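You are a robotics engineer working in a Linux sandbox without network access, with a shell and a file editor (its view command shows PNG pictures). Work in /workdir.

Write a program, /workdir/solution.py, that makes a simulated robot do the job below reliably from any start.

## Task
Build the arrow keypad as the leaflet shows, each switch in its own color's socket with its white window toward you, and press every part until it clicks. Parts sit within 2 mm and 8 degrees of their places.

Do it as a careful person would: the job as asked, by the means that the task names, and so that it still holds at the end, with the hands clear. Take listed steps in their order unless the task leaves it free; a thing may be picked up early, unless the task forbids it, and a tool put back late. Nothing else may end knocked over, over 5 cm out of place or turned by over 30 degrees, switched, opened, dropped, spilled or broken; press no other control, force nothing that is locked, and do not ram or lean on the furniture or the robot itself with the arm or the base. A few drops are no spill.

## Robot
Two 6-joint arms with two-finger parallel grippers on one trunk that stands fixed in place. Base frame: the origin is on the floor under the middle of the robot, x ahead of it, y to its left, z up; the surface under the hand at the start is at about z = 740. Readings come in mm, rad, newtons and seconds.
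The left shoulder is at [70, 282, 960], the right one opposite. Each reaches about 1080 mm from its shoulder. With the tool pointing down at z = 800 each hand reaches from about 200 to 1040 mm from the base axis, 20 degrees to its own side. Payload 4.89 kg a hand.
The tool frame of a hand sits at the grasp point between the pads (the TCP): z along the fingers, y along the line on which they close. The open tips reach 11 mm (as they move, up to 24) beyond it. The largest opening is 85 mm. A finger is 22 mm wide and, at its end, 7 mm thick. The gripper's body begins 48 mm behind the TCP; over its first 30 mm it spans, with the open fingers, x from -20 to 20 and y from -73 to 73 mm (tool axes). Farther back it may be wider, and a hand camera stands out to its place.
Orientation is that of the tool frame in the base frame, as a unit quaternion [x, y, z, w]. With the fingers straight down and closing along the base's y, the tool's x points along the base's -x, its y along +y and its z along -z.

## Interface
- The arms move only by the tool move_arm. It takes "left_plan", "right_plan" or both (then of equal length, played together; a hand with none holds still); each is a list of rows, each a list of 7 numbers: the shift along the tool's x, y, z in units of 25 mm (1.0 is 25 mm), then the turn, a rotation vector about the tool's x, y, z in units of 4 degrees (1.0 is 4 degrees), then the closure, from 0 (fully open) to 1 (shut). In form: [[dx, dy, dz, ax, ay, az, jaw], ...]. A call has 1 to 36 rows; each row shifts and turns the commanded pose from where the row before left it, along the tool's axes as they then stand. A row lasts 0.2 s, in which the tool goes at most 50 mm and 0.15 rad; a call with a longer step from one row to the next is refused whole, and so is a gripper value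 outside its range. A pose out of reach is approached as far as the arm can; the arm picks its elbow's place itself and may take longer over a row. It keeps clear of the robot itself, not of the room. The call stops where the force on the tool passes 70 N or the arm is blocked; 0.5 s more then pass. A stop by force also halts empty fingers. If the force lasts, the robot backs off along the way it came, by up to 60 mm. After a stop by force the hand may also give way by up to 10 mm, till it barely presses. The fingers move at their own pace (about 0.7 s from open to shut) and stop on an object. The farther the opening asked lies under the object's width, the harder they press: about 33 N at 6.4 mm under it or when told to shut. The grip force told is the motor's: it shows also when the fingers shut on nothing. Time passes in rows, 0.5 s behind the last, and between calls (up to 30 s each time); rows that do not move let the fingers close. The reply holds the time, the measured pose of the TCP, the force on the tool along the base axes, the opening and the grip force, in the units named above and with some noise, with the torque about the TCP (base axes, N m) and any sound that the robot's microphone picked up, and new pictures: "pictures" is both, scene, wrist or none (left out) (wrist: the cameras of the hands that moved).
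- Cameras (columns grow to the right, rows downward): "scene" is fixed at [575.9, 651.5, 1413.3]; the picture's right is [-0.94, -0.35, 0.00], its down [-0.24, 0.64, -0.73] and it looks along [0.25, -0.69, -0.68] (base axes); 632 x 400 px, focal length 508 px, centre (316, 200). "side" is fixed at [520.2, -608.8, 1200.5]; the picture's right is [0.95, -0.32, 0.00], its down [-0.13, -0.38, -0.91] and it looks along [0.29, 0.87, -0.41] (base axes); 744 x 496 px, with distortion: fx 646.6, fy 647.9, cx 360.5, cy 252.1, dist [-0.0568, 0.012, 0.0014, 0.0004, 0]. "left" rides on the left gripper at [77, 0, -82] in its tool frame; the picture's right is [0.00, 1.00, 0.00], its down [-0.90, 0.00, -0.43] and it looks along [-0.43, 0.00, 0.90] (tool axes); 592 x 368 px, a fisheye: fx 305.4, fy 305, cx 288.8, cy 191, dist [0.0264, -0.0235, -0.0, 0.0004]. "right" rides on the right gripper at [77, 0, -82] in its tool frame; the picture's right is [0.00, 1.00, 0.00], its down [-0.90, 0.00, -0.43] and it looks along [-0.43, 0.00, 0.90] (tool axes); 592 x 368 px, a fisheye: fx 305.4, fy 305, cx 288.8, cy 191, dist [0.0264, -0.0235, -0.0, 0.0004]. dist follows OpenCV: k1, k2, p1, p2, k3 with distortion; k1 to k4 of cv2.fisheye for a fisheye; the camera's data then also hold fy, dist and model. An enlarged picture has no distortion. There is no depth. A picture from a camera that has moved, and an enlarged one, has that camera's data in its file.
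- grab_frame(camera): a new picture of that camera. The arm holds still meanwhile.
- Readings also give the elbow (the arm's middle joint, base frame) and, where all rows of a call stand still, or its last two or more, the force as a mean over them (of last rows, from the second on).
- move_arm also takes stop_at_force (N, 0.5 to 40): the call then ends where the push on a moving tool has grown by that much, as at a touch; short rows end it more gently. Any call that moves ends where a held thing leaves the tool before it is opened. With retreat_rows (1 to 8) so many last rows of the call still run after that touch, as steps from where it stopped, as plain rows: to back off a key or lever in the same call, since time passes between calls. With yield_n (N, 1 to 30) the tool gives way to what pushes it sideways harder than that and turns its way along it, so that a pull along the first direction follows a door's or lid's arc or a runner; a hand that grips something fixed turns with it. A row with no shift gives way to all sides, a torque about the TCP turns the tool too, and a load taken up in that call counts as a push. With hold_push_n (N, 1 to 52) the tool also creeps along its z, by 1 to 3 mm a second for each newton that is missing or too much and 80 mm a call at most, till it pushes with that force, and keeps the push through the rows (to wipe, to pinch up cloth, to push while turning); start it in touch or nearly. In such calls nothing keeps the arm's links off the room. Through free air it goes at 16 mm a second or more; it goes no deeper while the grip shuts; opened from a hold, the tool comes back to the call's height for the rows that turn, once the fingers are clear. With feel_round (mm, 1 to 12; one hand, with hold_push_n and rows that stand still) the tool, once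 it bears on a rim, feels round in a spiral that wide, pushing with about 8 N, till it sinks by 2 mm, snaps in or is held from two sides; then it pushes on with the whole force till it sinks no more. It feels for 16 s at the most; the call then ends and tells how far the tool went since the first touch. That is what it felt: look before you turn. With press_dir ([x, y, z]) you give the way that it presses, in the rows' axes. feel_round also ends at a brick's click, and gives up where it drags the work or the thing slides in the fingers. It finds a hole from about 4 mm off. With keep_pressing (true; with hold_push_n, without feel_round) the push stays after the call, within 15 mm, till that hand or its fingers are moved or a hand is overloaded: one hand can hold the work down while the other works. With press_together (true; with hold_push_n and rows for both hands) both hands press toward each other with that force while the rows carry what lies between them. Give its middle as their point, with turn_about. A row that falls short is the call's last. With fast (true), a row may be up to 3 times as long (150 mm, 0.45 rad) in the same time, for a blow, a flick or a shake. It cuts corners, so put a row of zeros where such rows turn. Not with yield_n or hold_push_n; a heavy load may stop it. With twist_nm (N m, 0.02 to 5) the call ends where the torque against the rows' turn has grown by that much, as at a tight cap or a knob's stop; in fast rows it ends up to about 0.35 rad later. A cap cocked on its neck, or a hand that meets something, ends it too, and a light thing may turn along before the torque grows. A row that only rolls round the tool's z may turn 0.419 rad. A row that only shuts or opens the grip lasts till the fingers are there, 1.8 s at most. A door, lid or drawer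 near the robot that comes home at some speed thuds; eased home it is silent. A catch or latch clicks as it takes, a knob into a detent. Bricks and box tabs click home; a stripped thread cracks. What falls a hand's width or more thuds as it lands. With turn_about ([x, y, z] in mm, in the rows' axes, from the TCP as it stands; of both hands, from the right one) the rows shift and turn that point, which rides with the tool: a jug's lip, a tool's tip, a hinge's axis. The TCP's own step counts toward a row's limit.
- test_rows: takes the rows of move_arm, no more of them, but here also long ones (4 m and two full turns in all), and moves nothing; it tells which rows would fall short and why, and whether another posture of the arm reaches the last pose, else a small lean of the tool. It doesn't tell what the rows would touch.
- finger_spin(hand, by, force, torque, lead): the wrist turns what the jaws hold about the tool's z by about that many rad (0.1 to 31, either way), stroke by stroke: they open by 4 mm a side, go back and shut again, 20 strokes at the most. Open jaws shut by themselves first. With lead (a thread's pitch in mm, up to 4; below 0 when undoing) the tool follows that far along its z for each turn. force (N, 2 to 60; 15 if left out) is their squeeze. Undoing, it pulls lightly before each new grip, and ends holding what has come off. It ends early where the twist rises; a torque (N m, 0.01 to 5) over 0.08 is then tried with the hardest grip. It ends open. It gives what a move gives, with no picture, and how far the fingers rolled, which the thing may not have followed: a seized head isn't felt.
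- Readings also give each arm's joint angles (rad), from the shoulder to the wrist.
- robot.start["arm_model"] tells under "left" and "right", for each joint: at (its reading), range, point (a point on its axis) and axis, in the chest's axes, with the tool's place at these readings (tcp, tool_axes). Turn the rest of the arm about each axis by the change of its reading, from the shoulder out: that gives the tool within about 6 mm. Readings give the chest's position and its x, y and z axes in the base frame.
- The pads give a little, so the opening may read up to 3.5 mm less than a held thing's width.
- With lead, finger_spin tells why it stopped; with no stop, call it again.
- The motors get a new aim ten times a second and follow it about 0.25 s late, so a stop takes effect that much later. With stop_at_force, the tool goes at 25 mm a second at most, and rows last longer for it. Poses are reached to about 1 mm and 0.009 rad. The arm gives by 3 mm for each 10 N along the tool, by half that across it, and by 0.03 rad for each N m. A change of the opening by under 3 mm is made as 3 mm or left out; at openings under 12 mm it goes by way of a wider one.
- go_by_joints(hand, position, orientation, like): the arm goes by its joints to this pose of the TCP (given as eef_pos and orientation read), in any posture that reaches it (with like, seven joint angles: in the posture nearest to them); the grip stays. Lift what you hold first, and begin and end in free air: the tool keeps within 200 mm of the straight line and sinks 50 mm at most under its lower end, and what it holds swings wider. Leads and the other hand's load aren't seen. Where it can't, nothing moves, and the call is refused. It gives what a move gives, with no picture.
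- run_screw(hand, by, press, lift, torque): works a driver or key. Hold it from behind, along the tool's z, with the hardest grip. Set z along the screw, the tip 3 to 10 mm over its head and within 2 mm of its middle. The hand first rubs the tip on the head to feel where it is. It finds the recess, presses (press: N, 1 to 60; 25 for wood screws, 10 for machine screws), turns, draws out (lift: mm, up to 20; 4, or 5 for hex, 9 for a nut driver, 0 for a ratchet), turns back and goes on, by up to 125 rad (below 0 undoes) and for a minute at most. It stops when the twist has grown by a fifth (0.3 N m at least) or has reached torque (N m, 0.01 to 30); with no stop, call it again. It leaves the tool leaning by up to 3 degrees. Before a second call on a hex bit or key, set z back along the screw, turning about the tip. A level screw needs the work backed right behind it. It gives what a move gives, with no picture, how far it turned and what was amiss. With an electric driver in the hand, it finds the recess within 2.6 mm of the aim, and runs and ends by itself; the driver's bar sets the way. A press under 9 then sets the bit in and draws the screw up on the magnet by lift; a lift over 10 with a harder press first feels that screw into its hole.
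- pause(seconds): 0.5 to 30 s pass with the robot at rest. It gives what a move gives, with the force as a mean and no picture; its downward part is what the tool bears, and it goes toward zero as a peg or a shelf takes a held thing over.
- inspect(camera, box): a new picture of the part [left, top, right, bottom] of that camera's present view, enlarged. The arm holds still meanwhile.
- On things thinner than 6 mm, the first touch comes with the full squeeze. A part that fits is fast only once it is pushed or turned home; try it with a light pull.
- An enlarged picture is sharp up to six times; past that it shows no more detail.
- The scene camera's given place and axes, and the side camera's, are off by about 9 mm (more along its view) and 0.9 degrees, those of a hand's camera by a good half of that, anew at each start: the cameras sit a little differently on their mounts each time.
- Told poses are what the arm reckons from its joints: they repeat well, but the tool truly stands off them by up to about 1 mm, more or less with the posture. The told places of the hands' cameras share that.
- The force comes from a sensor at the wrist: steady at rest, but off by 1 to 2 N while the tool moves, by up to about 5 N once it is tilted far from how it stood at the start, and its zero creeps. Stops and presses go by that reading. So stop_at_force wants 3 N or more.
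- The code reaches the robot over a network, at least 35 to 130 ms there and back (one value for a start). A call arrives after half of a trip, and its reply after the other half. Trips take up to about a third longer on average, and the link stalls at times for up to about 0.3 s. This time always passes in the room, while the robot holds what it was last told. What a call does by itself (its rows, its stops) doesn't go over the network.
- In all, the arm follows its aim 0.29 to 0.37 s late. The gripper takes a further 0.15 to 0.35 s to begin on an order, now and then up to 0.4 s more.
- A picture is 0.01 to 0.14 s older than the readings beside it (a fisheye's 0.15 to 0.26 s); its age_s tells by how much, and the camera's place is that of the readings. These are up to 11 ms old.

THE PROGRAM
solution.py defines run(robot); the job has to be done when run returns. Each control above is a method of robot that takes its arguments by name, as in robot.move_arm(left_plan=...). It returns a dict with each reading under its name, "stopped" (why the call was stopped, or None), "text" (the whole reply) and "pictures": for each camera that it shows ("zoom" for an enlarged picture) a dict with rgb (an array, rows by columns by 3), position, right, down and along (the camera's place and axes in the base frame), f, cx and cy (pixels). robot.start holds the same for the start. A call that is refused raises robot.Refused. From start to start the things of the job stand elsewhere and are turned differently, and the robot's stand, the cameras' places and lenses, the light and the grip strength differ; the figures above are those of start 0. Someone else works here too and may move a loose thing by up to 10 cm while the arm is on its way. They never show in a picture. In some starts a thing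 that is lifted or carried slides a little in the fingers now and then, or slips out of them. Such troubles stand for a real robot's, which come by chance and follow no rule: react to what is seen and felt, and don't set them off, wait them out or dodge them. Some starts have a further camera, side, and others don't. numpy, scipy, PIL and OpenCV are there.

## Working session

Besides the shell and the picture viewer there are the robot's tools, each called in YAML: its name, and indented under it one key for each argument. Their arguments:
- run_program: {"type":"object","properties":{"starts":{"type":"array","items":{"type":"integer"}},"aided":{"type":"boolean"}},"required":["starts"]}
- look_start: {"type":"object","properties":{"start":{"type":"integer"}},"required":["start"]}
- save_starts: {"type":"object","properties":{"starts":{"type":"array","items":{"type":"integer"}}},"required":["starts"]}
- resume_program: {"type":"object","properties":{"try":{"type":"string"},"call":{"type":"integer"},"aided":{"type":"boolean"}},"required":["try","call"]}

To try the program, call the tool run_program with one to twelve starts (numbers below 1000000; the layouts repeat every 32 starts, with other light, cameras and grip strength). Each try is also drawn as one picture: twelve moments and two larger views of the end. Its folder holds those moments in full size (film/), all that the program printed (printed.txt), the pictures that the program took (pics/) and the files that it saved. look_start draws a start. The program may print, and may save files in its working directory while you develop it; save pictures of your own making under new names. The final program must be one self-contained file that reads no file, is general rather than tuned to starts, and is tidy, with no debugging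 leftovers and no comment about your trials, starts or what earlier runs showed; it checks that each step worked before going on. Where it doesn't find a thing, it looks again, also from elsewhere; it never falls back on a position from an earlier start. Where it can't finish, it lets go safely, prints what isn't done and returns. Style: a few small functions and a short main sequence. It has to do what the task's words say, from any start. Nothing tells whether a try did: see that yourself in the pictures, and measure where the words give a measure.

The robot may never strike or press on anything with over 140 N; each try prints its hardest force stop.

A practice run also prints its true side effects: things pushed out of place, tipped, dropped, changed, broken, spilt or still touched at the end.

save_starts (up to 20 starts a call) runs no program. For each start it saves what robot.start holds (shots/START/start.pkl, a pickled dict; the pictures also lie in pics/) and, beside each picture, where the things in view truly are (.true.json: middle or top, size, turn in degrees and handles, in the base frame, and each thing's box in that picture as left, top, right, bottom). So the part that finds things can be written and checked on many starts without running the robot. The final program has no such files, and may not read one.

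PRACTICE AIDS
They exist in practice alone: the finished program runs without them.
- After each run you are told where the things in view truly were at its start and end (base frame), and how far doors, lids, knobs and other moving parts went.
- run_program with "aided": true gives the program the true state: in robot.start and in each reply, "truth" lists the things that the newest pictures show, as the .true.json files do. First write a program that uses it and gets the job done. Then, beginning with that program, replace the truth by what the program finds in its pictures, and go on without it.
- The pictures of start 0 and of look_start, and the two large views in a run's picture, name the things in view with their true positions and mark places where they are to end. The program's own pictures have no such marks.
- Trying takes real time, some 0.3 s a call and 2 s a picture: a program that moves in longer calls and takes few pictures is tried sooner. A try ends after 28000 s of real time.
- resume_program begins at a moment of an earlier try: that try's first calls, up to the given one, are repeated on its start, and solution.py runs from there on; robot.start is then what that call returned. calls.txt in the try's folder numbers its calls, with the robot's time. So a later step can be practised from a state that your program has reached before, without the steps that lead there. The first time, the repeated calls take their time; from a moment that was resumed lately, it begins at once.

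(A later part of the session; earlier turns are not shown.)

run_program:
  starts: [20000,20002,20003,20005,20007,20008,20011,20013,20015,20020,20024,20025]

```text
start 20000: the program ran to its end; ended at 1246 s after 507 calls; force stops 0; side effects: none; picture: runs/029_start20000/film.png
truly, at the start (base frame, mm): keypad case middle [755.0, 30.0, 766.0], turned -90.0 degrees; purple controller module middle [730.0, -96.0, 757.0], turned -132.0 degrees; display module middle [811.0, -145.0, 756.0], turned -95.0 degrees; blue key switch middle [781.0, 268.0, 749.0], turned 90.0 degrees; red key switch middle [864.0, 33.0, 759.0], turned -15.0 degrees; yellow key switch middle [584.0, 135.0, 749.0], turned 109.0 degrees; green key switch middle [896.0, 0.0, 748.0], turned -5.0 degrees; blue keycap middle [618.0, 150.0, 748.0], turned -153.0 degrees; red keycap middle [836.0, 89.0, 756.0], turned 13.0 degrees; yellow keycap middle [834.0, 237.0, 756.0], turned -49.0 degrees; green keycap middle [754.0, 305.0, 746.0], turned -61.0 degrees; knurled knob middle [666.0, 153.0, 758.0], turned 173.0 degrees; knurled knob middle [894.0, -92.0, 750.0], turned -88.0 degrees; blue usb lead middle [690.0, 390.0, 743.0]; blue usb plug middle [792.0, 358.0, 745.0], turned -90.0 degrees; blue serial card middle [683.0, -242.0, 781.0], turned 180.0 degrees
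truly, at the end (base frame, mm): keypad case middle [756.0, 30.0, 766.0], turned -90.0 degrees; purple controller module middle [757.0, 90.0, 779.0], turned -90.0 degrees; display module middle [787.0, 32.0, 779.0], turned -90.0 degrees; blue key switch middle [726.0, 18.0, 771.0], turned -90.0 degrees; red key switch middle [748.0, 18.0, 771.0], turned -91.0 degrees; yellow key switch middle [726.0, 40.0, 771.0], turned -90.0 degrees; green key switch middle [726.0, -4.0, 771.0], turned -90.0 degrees; blue keycap middle [726.0, 18.0, 783.0], turned -90.0 degrees; red keycap middle [748.0, 18.0, 783.0], turned -91.0 degrees; yellow keycap middle [726.0, 40.0, 783.0], turned -91.0 degrees; green keycap middle [726.0, -4.0, 783.0], turned -90.0 degrees; knurled knob middle [743.0, -34.0, 781.0], turned 143.0 degrees; knurled knob middle [783.0, -34.0, 781.0], turned -16.0 degrees; blue serial card middle [683.0, -242.0, 781.0], turned 180.0 degrees; red processor card middle [715.0, -242.0, 781.0], turned 180.0 degrees
The keypad is built.

start 20002: the program ran to its end; ended at 1076 s after 450 calls; force stops 0; side effects: none; picture: runs/029_start20002/film.png
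truly, at the start (base frame, mm): keypad case middle [786.0, -42.0, 766.0], turned -15.0 degrees; purple controller module middle [634.0, -153.0, 756.0], turned 85.0 degrees; display module middle [785.0, -210.0, 756.0], turned -90.0 degrees; blue key switch middle [721.0, -197.0, 759.0], turned -164.0 degrees; red key switch middle [664.0, 108.0, 759.0], turned -169.0 degrees; yellow key switch middle [647.0, -205.0, 759.0], turned -126.0 degrees; green key switch middle [828.0, 212.0, 749.0], turned 88.0 degrees; blue keycap middle [656.0, -36.0, 756.0], turned -144.0 degrees; red keycap middle [810.0, 94.0, 756.0], turned -48.0 degrees; yellow keycap middle [604.0, 67.0, 746.0], turned 121.0 degrees; green keycap middle [890.0, 166.0, 748.0], turned 171.0 degrees; knurled knob middle [586.0, 141.0, 748.0], turned 158.0 degrees; knurled knob middle [858.0, -182.0, 758.0], turned -95.0 degrees; blue serial card middle [683.0, -292.0, 781.0], turned 180.0 degrees; red processor card middle [715.0, -292.0, 781.0], turned 180.0 degrees; white video card middle [747.0, -292.0, 781.0], turned 180.0 degrees
truly, at the end (base frame, mm): keypad case middle [498.0, -60.0, 756.0], turned -90.0 degrees; purple controller module middle [498.0, 0.0, 769.0], turned -90.0 degrees; display module middle [529.0, -58.0, 769.0], turned -90.0 degrees; blue key switch middle [468.0, -72.0, 761.0], turned -90.0 degrees; red key switch middle [490.0, -72.0, 761.0], turned -90.0 degrees; yellow key switch middle [468.0, -50.0, 761.0], turned -90.0 degrees; green key switch middle [468.0, -94.0, 761.0], turned -90.0 degrees; blue keycap middle [468.0, -72.0, 773.0], turned -88.0 degrees; red keycap middle [490.0, -72.0, 773.0], turned -90.0 degrees; yellow keycap middle [468.0, -50.0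, 773.0], turned -90.0 degrees; green keycap middle [468.0, -94.0, 773.0], turned -90.0 degrees; knurled knob middle [486.0, -124.0, 771.0], turned 130.0 degrees; knurled knob middle [526.0, -124.0, 771.0], turned -96.0 degrees; blue serial card middle [683.0, -292.0, 781.0], turned 180.0 degrees; red processor card middle [715.0, -292.0, 781.0], turned 180.0 degrees; blue usb lead middle [690.0, 340.0, 743.0]
The keypad is built.

start 20003: the program ran to its end; ended at 923 s after 394 calls; force stops 0; side effects: none; picture: runs/029_start20003/film.png
truly, at the start (base frame, mm): keypad case middle [480.0, -214.0, 764.0], turned -24.0 degrees; purple controller module middle [703.0, -198.0, 757.0], turned -102.0 degrees; display module middle [692.0, -305.0, 756.0], turned 84.0 degrees; blue key switch middle [694.0, 42.0, 749.0], turned -89.0 degrees; red key switch middle [640.0, -199.0, 759.0], turned -47.0 degrees; yellow key switch middle [433.0, -341.0, 749.0], turned -163.0 degrees; green key switch middle [495.0, -36.0, 759.0], turned -101.0 degrees; blue keycap middle [426.0, 55.0, 746.0], turned 120.0 degrees; red keycap middle [660.0, -129.0, 756.0], turned -168.0 degrees; yellow keycap middle [629.0, -29.0, 756.0], turned -54.0 degrees; green keycap middle [701.0, -144.0, 756.0], turned 144.0 degrees; knurled knob middle [585.0, -417.0, 758.0], turned -36.0 degrees; knurled knob middle [503.0, -91.0, 758.0], turned 9.0 degrees; green memory card middle [661.0, -492.0, 781.0], turned 180.0 degrees; yellow clock card middle [629.0, -492.0, 781.0], turned 180.0 degrees; white video card middle [597.0, -492.0, 781.0], turned 180.0 degrees
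truly, at the end (base frame, mm): keypad case middle [376.0, -192.0, 756.0], turned -90.0 degrees; purple controller module middle [376.0, -132.0, 769.0], turned -90.0 degrees; display module middle [407.0, -190.0, 769.0], turned -90.0 degrees; blue key switch middle [346.0, -205.0, 761.0], turned -90.0 degrees; red key switch middle [368.0, -204.0, 761.0], turned -90.0 degrees; yellow key switch middle [346.0, -183.0, 761.0], turned -90.0 degrees; green key switch middle [346.0, -227.0, 761.0], turned -90.0 degrees; blue keycap middle [346.0, -205.0, 773.0], turned -90.0 degrees; red keycap middle [368.0, -204.0, 773.0], turned -90.0 degrees; yellow keycap middle [346.0, -183.0, 773.0], turned -90.0 degrees; green keycap middle [346.0, -227.0, 773.0], turned -89.0 degrees; knurled knob middle [404.0, -256.0, 771.0], turned 54.0 degrees; knurled knob middle [364.0, -256.0, 771.0], turned -21.0 degrees; green audio lead middle [540.0, 270.0, 743.0]; blue serial card middle [533.0, -492.0, 781.0], turned 180.0 degrees; red processor card middle [565.0, -492.0, 781.0], turned 180.0 degrees
The keypad is built.

start 20005: the program ran to its end; ended at 1144 s after 481 calls; force stops 0; side effects: none; picture: runs/029_start20005/film.png
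truly, at the start (base frame, mm): keypad case middle [795.0, -52.0, 766.0], turned 93.0 degrees; purple controller module middle [594.0, -52.0, 747.0], turned 12.0 degrees; display module middle [736.0, -253.0, 756.0], turned -125.0 degrees; blue key switch middle [714.0, -177.0, 759.0], turned -47.0 degrees; red key switch middle [907.0, 18.0, 759.0], turned 118.0 degrees; yellow key switch middle [902.0, -183.0, 759.0], turned -167.0 degrees; green key switch middle [901.0, 142.0, 759.0], turned 154.0 degrees; blue keycap middle [650.0, 177.0, 746.0], turned 19.0 degrees; red keycap middle [711.0, 186.0, 746.0], turned 147.0 degrees; yellow keycap middle [654.0, -10.0, 746.0], turned 50.0 degrees; green keycap middle [698.0, 93.0, 756.0], turned 42.0 degrees; knurled knob middle [811.0, 67.0, 758.0], turned -24.0 degrees; knurled knob middle [936.0, -257.0, 752.0], turned -93.0 degrees; blue serial card middle [733.0, -342.0, 781.0], turned 180.0 degrees; red processor card middle [765.0, -342.0, 781.0], turned 180.0 degrees; white video card middle [797.0, -342.0, 781.0], turned 180.0 degrees
truly, at the end (base frame, mm): keypad case middle [515.0, -227.0, 756.0], turned -90.0 degrees; purple controller module middle [516.0, -167.0, 769.0], turned -90.0 degrees; display module middle [546.0, -225.0, 769.0], turned -90.0 degrees; blue key switch middle [485.0, -239.0, 761.0], turned -90.0 degrees; red key switch middle [507.0, -239.0, 761.0], turned -90.0 degrees; yellow key switch middle [485.0, -217.0, 761.0], turned -91.0 degrees; green key switch middle [485.0, -261.0, 761.0], turned -90.0 degrees; blue keycap middle [485.0, -239.0, 773.0], turned -91.0 degrees; red keycap middle [507.0, -239.0, 773.0], turned -90.0 degrees; yellow keycap middle [485.0, -217.0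, 773.0], turned -91.0 degrees; green keycap middle [485.0, -261.0, 773.0], turned -90.0 degrees; knurled knob middle [503.0, -291.0, 771.0], turned -16.0 degrees; knurled knob middle [543.0, -291.0, 771.0], turned -105.0 degrees
The keypad is built.

start 20007: the program ran to its end; ended at 1295 s after 517 calls; force stops 0; side effects: none; picture: runs/029_start20007/film.png
truly, at the start (base frame, mm): keypad case middle [723.0, -59.0, 766.0], turned -88.0 degrees; purple controller module middle [815.0, -47.0, 757.0], turned -167.0 degrees; display module middle [632.0, -272.0, 756.0], turned 177.0 degrees; blue key switch middle [836.0, 33.0, 749.0], turned -7.0 degrees; red key switch middle [485.0, 79.0, 749.0], turned 128.0 degrees; yellow key switch middle [619.0, -47.0, 759.0], turned -85.0 degrees; green key switch middle [603.0, 8.0, 759.0], turned 80.0 degrees; blue keycap middle [823.0, 123.0, 756.0], turned -121.0 degrees; red keycap middle [579.0, -97.0, 753.0], turned 57.0 degrees; yellow keycap middle [564.0, -7.0, 746.0], turned -89.0 degrees; green keycap middle [623.0, 119.0, 756.0], turned -118.0 degrees; knurled knob middle [618.0, -170.0, 758.0], turned -73.0 degrees; knurled knob middle [811.0, -243.0, 758.0], turned -126.0 degrees; blue serial card middle [633.0, -342.0, 781.0], turned 180.0 degrees; red processor card middle [665.0, -342.0, 781.0], turned 180.0 degrees; blue usb lead middle [640.0, 290.0, 743.0]
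truly, at the end (base frame, mm): keypad case middle [724.0, -60.0, 766.0], turned -88.0 degrees; purple controller module middle [723.0, 0.0, 779.0], turned -88.0 degrees; display module middle [755.0, -56.0, 779.0], turned -88.0 degrees; blue key switch middle [695.0, -73.0, 771.0], turned -88.0 degrees; red key switch middle [717.0, -72.0, 771.0], turned -88.0 degrees; yellow key switch middle [694.0, -51.0, 771.0], turned -88.0 degrees; green key switch middle [695.0, -95.0, 771.0], turned -88.0 degrees; blue keycap middle [695.0, -73.0, 783.0], turned -88.0 degrees; red keycap middle [717.0, -72.0, 783.0], turned -87.0 degrees; yellow keycap middle [694.0, -51.0, 783.0], turned -88.0 degrees; green keycap middle [695.0, -95.0, 783.0], turned -88.0 degrees; knurled knob middle [714.0, -124.0, 781.0], turned -71.0 degrees; knurled knob middle [754.0, -123.0, 781.0], turned -155.0 degrees; blue serial card middle [633.0, -342.0, 781.0], turned 180.0 degrees; red processor card middle [665.0, -342.0, 781.0], turned 180.0 degrees; blue usb lead middle [640.0, 290.0, 743.0]
The keypad is built.

start 20008: the program ran to its end; ended at 1301 s after 535 calls; force stops 0; side effects: none; picture: runs/029_start20008/film.png
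truly, at the start (base frame, mm): keypad case middle [893.0, 73.0, 766.0], turned 1.0 degrees; purple controller module middle [920.0, -97.0, 757.0], turned -114.0 degrees; display module middle [938.0, -164.0, 756.0], turned 36.0 degrees; blue key switch middle [867.0, 153.0, 759.0], turned 71.0 degrees; red key switch middle [832.0, 298.0, 749.0], turned -154.0 degrees; yellow key switch middle [752.0, 182.0, 759.0], turned -147.0 degrees; green key switch middle [709.0, 105.0, 749.0], turned 49.0 degrees; blue keycap middle [758.0, 42.0, 756.0], turned 60.0 degrees; red keycap middle [656.0, 66.0, 746.0], turned -146.0 degrees; yellow keycap middle [971.0, -49.0, 756.0], turned -135.0 degrees; green keycap middle [763.0, -24.0, 756.0], turned 156.0 degrees; knurled knob middle [752.0, -168.0, 758.0], turned -169.0 degrees; knurled knob middle [707.0, -32.0, 748.0], turned -20.0 degrees; blue serial card middle [783.0, -242.0, 781.0], turned 180.0 degrees; red processor card middle [815.0, -242.0, 781.0], turned 180.0 degrees; blue usb lead middle [790.0, 390.0, 743.0]
truly, at the end (base frame, mm): keypad case middle [592.0, -97.0, 756.0], turned -90.0 degrees; purple controller module middle [593.0, -37.0, 769.0], turned -90.0 degrees; display module middle [623.0, -95.0, 769.0], turned -90.0 degrees; blue key switch middle [562.0, -109.0, 761.0], turned -90.0 degrees; red key switch middle [584.0, -109.0, 761.0], turned -90.0 degrees; yellow key switch middle [562.0, -87.0, 761.0], turned -90.0 degrees; green key switch middle [562.0, -131.0, 761.0], turned -90.0 degrees; blue keycap middle [562.0, -109.0, 773.0], turned -90.0 degrees; red keycap middle [584.0, -109.0, 773.0], turned -90.0 degrees; yellow keycap middle [562.0, -87.0, 773.0], turned -89.0 degrees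; green keycap middle [562.0, -131.0, 773.0], turned -90.0 degrees; knurled knob middle [620.0, -161.0, 771.0], turned -138.0 degrees; knurled knob middle [580.0, -161.0, 771.0], turned 11.0 degrees
The keypad is built.

start 20011: the program ran to its end; ended at 1050 s after 427 calls; force stops 0; side effects: none; picture: runs/029_start20011/film.png
truly, at the start (base frame, mm): keypad case middle [705.0, -220.0, 766.0], turned -90.0 degrees; purple controller module middle [641.0, -388.0, 757.0], turned 41.0 degrees; display module middle [819.0, -408.0, 751.0], turned 18.0 degrees; blue key switch middle [575.0, -81.0, 748.0], turned 82.0 degrees; red key switch middle [804.0, -118.0, 759.0], turned -31.0 degrees; yellow key switch middle [508.0, -230.0, 749.0], turned 33.0 degrees; green key switch middle [631.0, -60.0, 759.0], turned -22.0 degrees; blue keycap middle [781.0, -40.0, 756.0], turned 45.0 degrees; red keycap middle [818.0, -302.0, 756.0], turned -77.0 degrees; yellow keycap middle [772.0, 14.0, 746.0], turned -166.0 degrees; green keycap middle [634.0, 63.0, 746.0], turned -168.0 degrees; knurled knob middle [606.0, -219.0, 758.0], turned -42.0 degrees; knurled knob middle [516.0, -275.0, 748.0], turned 65.0 degrees; blue serial card middle [633.0, -492.0, 781.0], turned 180.0 degrees; red processor card middle [665.0, -492.0, 781.0], turned 180.0 degrees; white video card middle [697.0, -492.0, 781.0], turned 180.0 degrees
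truly, at the end (base frame, mm): keypad case middle [706.0, -220.0, 766.0], turned -90.0 degrees; purple controller module middle [707.0, -160.0, 779.0], turned -90.0 degrees; display module middle [737.0, -218.0, 779.0], turned -90.0 degrees; blue key switch middle [676.0, -232.0, 771.0], turned -90.0 degrees; red key switch middle [698.0, -232.0, 771.0], turned -90.0 degrees; yellow key switch middle [676.0, -210.0, 771.0], turned -90.0 degrees; green key switch middle [676.0, -254.0, 771.0], turned -90.0 degrees; blue keycap middle [676.0, -232.0, 783.0], turned -90.0 degrees; red keycap middle [698.0, -232.0, 783.0], turned -90.0 degrees; yellow keycap middle [676.0, -210.0, 783.0], turned -90.0 degrees; green keycap middle [676.0, -254.0, 783.0], turned -90.0 degrees; knurled knob middle [734.0, -284.0, 781.0], turned -43.0 degrees; knurled knob middle [694.0, -284.0, 781.0], turned 68.0 degrees; green audio lead middle [640.0, 270.0, 743.0]; blue serial card middle [633.0, -492.0, 781.0], turned 180.0 degrees; blue usb lead middle [640.0, 140.0, 743.0]
The keypad is built.

start 20013: the program ran to its end; ended at 1273 s after 530 calls; force stops 0; side effects: none; picture: runs/029_start20013/film.png
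truly, at the start (base frame, mm): keypad case middle [797.0, -17.0, 766.0], turned 123.0 degrees; purple controller module middle [765.0, -218.0, 757.0], turned -179.0 degrees; display module middle [865.0, -148.0, 751.0], turned 174.0 degrees; blue key switch middle [695.0, 182.0, 749.0], turned 105.0 degrees; red key switch middle [574.0, 113.0, 749.0], turned 146.0 degrees; yellow key switch middle [801.0, -254.0, 759.0], turned -14.0 degrees; green key switch middle [806.0, 182.0, 749.0], turned 146.0 degrees; blue keycap middle [619.0, -115.0, 748.0], turned -109.0 degrees; red keycap middle [590.0, -128.0, 746.0], turned 74.0 degrees; yellow keycap middle [613.0, 253.0, 746.0], turned 100.0 degrees; green keycap middle [748.0, 109.0, 756.0], turned 107.0 degrees; knurled knob middle [648.0, -217.0, 758.0], turned 124.0 degrees; knurled knob middle [580.0, -189.0, 748.0], turned 33.0 degrees; green audio lead middle [690.0, 420.0, 743.0]; blue usb lead middle [690.0, 290.0, 743.0]; green audio plug middle [795.0, 388.0, 745.0], turned -90.0 degrees
truly, at the end (base frame, mm): keypad case middle [466.0, -11.0, 756.0], turned -91.0 degrees; purple controller module middle [468.0, 49.0, 769.0], turned -91.0 degrees; display module middle [498.0, -10.0, 769.0], turned -91.0 degrees; blue key switch middle [436.0, -23.0, 761.0], turned -91.0 degrees; red key switch middle [458.0, -23.0, 761.0], turned -91.0 degrees; yellow key switch middle [437.0, -1.0, 761.0], turned -91.0 degrees; green key switch middle [436.0, -45.0, 761.0], turned -91.0 degrees; blue keycap middle [436.0, -23.0, 773.0], turned -91.0 degrees; red keycap middle [458.0, -23.0, 773.0], turned -91.0 degrees; yellow keycap middle [437.0, -1.0, 773.0], turned -91.0 degrees; green keycap middle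 [436.0, -45.0, 773.0], turned -90.0 degrees; knurled knob middle [454.0, -75.0, 771.0], turned 155.0 degrees; knurled knob middle [494.0, -76.0, 771.0], turned 63.0 degrees; blue serial card middle [683.0, -342.0, 781.0], turned 180.0 degrees; red processor card middle [715.0, -342.0, 781.0], turned 180.0 degrees; blue usb lead middle [690.0, 290.0, 743.0]
The keypad is built.

start 20015: the program ran to its end; ended at 1263 s after 525 calls; force stops 0; side effects: none; picture: runs/029_start20015/film.png
truly, at the start (base frame, mm): keypad case middle [805.0, 30.0, 766.0], turned -90.0 degrees; purple controller module middle [909.0, 39.0, 757.0], turned 163.0 degrees; display module middle [565.0, -34.0, 746.0], turned -100.0 degrees; blue key switch middle [540.0, 151.0, 749.0], turned -128.0 degrees; red key switch middle [917.0, 161.0, 759.0], turned 85.0 degrees; yellow key switch middle [941.0, -88.0, 749.0], turned 77.0 degrees; green key switch middle [722.0, 119.0, 759.0], turned 65.0 degrees; blue keycap middle [660.0, -5.0, 746.0], turned 105.0 degrees; red keycap middle [886.0, -45.0, 756.0], turned 31.0 degrees; yellow keycap middle [951.0, 117.0, 746.0], turned -70.0 degrees; green keycap middle [886.0, 277.0, 746.0], turned 116.0 degrees; knurled knob middle [700.0, -39.0, 758.0], turned -164.0 degrees; knurled knob middle [614.0, 129.0, 748.0], turned -38.0 degrees; blue serial card middle [733.0, -242.0, 781.0], turned 180.0 degrees; red processor card middle [765.0, -242.0, 781.0], turned 180.0 degrees; white video card middle [797.0, -242.0, 781.0], turned 180.0 degrees
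truly, at the end (base frame, mm): keypad case middle [806.0, 30.0, 766.0], turned -90.0 degrees; purple controller module middle [806.0, 90.0, 779.0], turned -90.0 degrees; display module middle [837.0, 32.0, 779.0], turned -90.0 degrees; blue key switch middle [776.0, 17.0, 771.0], turned -90.0 degrees; red key switch middle [798.0, 18.0, 771.0], turned -90.0 degrees; yellow key switch middle [776.0, 39.0, 771.0], turned -90.0 degrees; green key switch middle [776.0, -5.0, 771.0], turned -90.0 degrees; blue keycap middle [776.0, 17.0, 783.0], turned -89.0 degrees; red keycap middle [798.0, 18.0, 783.0], turned -89.0 degrees; yellow keycap middle [776.0, 39.0, 783.0], turned -90.0 degrees; green keycap middle [776.0, -5.0, 783.0], turned -88.0 degrees; knurled knob middle [794.0, -34.0, 781.0], turned -134.0 degrees; knurled knob middle [834.0, -34.0, 781.0], turned -8.0 degrees
The keypad is built.

start 20020: the program ran to its end; ended at 1385 s after 553 calls; force stops 0; side effects: none; picture: runs/029_start20020/film.png
truly, at the start (base frame, mm): keypad case middle [855.0, -20.0, 766.0], turned -90.0 degrees; purple controller module middle [973.0, -7.0, 757.0], turned 24.0 degrees; display module middle [678.0, -55.0, 746.0], turned -8.0 degrees; blue key switch middle [756.0, 138.0, 759.0], turned 169.0 degrees; red key switch middle [968.0, 197.0, 759.0], turned 161.0 degrees; yellow key switch middle [853.0, 156.0, 759.0], turned 140.0 degrees; green key switch middle [765.0, -142.0, 759.0], turned 102.0 degrees; blue keycap middle [740.0, -99.0, 756.0], turned 141.0 degrees; red keycap middle [707.0, 59.0, 746.0], turned 37.0 degrees; yellow keycap middle [873.0, 234.0, 746.0], turned -125.0 degrees; green keycap middle [775.0,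 255.0, 746.0], turned -31.0 degrees; knurled knob middle [618.0, -161.0, 748.0], turned -120.0 degrees; knurled knob middle [784.0, -224.0, 758.0], turned 115.0 degrees; blue serial card middle [783.0, -292.0, 781.0], turned 180.0 degrees; red processor card middle [815.0, -292.0, 781.0], turned 180.0 degrees; white video card middle [847.0, -292.0, 781.0], turned 180.0 degrees
truly, at the end (base frame, mm): keypad case middle [580.0, 108.0, 756.0], turned -91.0 degrees; purple controller module middle [581.0, 168.0, 769.0], turned -91.0 degrees; display module middle [611.0, 110.0, 769.0], turned -91.0 degrees; blue key switch middle [549.0, 96.0, 761.0], turned -91.0 degrees; red key switch middle [571.0, 96.0, 761.0], turned -91.0 degrees; yellow key switch middle [550.0, 118.0, 761.0], turned -91.0 degrees; green key switch middle [549.0, 74.0, 761.0], turned -91.0 degrees; blue keycap middle [549.0, 96.0, 773.0], turned -91.0 degrees; red keycap middle [571.0, 96.0, 773.0], turned -89.0 degrees; yellow keycap middle [550.0, 118.0, 773.0], turned -90.0 degrees; green keycap middle [549.0, 74.0, 773.0], turned -91.0 degrees; knurled knob middle [567.0, 44.0, 771.0], turned -121.0 degrees; knurled knob middle [607.0, 44.0, 771.0], turned 23.0 degrees
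The keypad is built.

start 20024: the program ran to its end; ended at 802 s after 363 calls; force stops 0; side effects: none; picture: runs/029_start20024/film.png
truly, at the start (base frame, mm): keypad case middle [755.0, 80.0, 766.0], turned -90.0 degrees; purple controller module middle [839.0, -49.0, 757.0], turned 73.0 degrees; display module middle [656.0, -20.0, 756.0], turned -81.0 degrees; blue key switch middle [773.0, -102.0, 759.0], turned -99.0 degrees; red key switch middle [738.0, 338.0, 749.0], turned -65.0 degrees; yellow key switch middle [727.0, -129.0, 759.0], turned -9.0 degrees; green key switch middle [564.0, 153.0, 749.0], turned -115.0 degrees; blue keycap middle [871.0, 218.0, 756.0], turned 135.0 degrees; red keycap middle [570.0, 333.0, 746.0], turned 11.0 degrees; yellow keycap middle [663.0, 340.0, 746.0], turned -111.0 degrees; green keycap middle [655.0, 188.0, 756.0], turned 169.0 degrees; knurled knob middle [869.0, 64.0, 758.0], turned 176.0 degrees; knurled knob middle [660.0, 53.0, 758.0], turned -47.0 degrees; blue serial card middle [683.0, -192.0, 781.0], turned 180.0 degrees; red processor card middle [715.0, -192.0, 781.0], turned 180.0 degrees; white video card middle [747.0, -192.0, 781.0], turned 180.0 degrees
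truly, at the end (base frame, mm): keypad case middle [756.0, 80.0, 766.0], turned -90.0 degrees; purple controller module middle [756.0, 140.0, 779.0], turned -90.0 degrees; display module middle [787.0, 82.0, 779.0], turned -90.0 degrees; blue key switch middle [726.0, 68.0, 771.0], turned -90.0 degrees; red key switch middle [748.0, 68.0, 771.0], turned -90.0 degrees; yellow key switch middle [726.0, 90.0, 771.0], turned -90.0 degrees; green key switch middle [726.0, 46.0, 771.0], turned -90.0 degrees; blue keycap middle [726.0, 68.0, 783.0], turned -89.0 degrees; red keycap middle [748.0, 68.0, 783.0], turned -89.0 degrees; yellow keycap middle [726.0, 90.0, 783.0], turned -90.0 degrees; green keycap middle [726.0, 46.0, 783.0], turned -90.0 degrees; knurled knob middle [784.0, 16.0, 781.0], turned -154.0 degrees; knurled knob middle [744.0, 16.0, 781.0], turned -16.0 degrees; blue serial card middle [683.0, -192.0, 781.0], turned 180.0 degrees; red processor card middle [715.0, -192.0, 781.0], turned 180.0 degrees
The keypad is built.

start 20025: the program ran to its end; ended at 1231 s after 491 calls; force stops 0; side effects: none; picture: runs/029_start20025/film.png
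truly, at the start (base frame, mm): keypad case middle [805.0, 30.0, 766.0], turned -90.0 degrees; purple controller module middle [870.0, 158.0, 757.0], turned 32.0 degrees; display module middle [627.0, 61.0, 746.0], turned -28.0 degrees; blue key switch middle [681.0, 291.0, 749.0], turned -142.0 degrees; red key switch middle [896.0, 244.0, 759.0], turned 116.0 degrees; yellow key switch middle [619.0, 191.0, 749.0], turned 42.0 degrees; green key switch middle [728.0, 33.0, 759.0], turned -13.0 degrees; blue keycap middle [921.0, -77.0, 756.0], turned -23.0 degrees; red keycap middle [703.0, 239.0, 756.0], turned -124.0 degrees; yellow keycap middle [886.0, 86.0, 756.0], turned -49.0 degrees; green keycap middle [654.0, -91.0, 746.0], turned -174.0 degrees; knurled knob middle [898.0, -128.0, 758.0], turned 114.0 degrees; knurled knob middle [687.0, 14.0, 758.0], turned -152.0 degrees; blue serial card middle [733.0, -242.0, 781.0], turned 180.0 degrees; red processor card middle [765.0, -242.0, 781.0], turned 180.0 degrees; white video card middle [797.0, -242.0, 781.0], turned 180.0 degrees
truly, at the end (base frame, mm): keypad case middle [800.0, -59.0, 766.0], turned -91.0 degrees; purple controller module middle [802.0, 1.0, 779.0], turned -91.0 degrees; display module middle [831.0, -57.0, 779.0], turned -91.0 degrees; blue key switch middle [769.0, -70.0, 771.0], turned -91.0 degrees; red key switch middle [791.0, -70.0, 771.0], turned -91.0 degrees; yellow key switch middle [770.0, -48.0, 771.0], turned -91.0 degrees; green key switch middle [769.0, -92.0, 771.0], turned -91.0 degrees; blue keycap middle [769.0, -70.0, 783.0], turned -91.0 degrees; red keycap middle [791.0, -70.0, 783.0], turned -91.0 degrees; yellow keycap middle [770.0, -48.0, 783.0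], turned -92.0 degrees; green keycap middle [769.0, -92.0, 783.0], turned -91.0 degrees; knurled knob middle [786.0, -122.0, 781.0], turned 112.0 degrees; knurled knob middle [826.0, -123.0, 781.0], turned 177.0 degrees
The keypad is built.
```

```bash
cd /workdir && cmp solution.py keep/solution_028.py && echo same && wc -l solution.py && python3 -m py_compile solution.py && grep -nE "open\(|imwrite|\.save\(|truth|pickle|np\.load|^import|^from" solution.py | head -40; ls runs | tail -30; for d in runs/028* runs/029*; do echo "== $d"; tail -n 3 $d/printed.txt 2>/dev/null; done
```

```text
same
1456 solution.py
7:import itertools
8:import re
10:import cv2
11:import numpy as np
12:from scipy.spatial import ConvexHull
13:from scipy.spatial.transform import Rotation
027_start129
027_start130
027_start131
027_start132
027_start142
027_start150
028_start10034
028_start1014
028_start11039
028_start12046
028_start2003
028_start3006
028_start4009
028_start5013
028_start6017
028_start7020
028_start8027
028_start9030
029_start20000
029_start20002
029_start20003
029_start20005
029_start20007
029_start20008
029_start20011
029_start20013
029_start20015
029_start20020
029_start20024
029_start20025
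== runs/028_start10034
The keypad is built.
== runs/028_start1014
The keypad is built.
== runs/028_start11039
The keypad is built.
== runs/028_start12046
The keypad is built.
== runs/028_start2003
The keypad is built.
== runs/028_start3006
The keypad is built.
== runs/028_start4009
The keypad is built.
== runs/028_start5013
The keypad is built.
== runs/028_start6017
The keypad is built.
== runs/028_start7020
The keypad is built.
== runs/028_start8027
The green keycap is not mounted: it was not found.
Not done: green keycap
== runs/028_start9030
The keypad is built.
== runs/029_start20000
The keypad is built.
== runs/029_start20002
The keypad is built.
== runs/029_start20003
The keypad is built.
== runs/029_start20005
The keypad is built.
== runs/029_start20007
The keypad is built.
== runs/029_start20008
The keypad is built.
== runs/029_start20011
The keypad is built.
== runs/029_start20013
The keypad is built.
== runs/029_start20015
The keypad is built.
== runs/029_start20020
The keypad is built.
== runs/029_start20024
The keypad is built.
== runs/029_start20025
The keypad is built.
```

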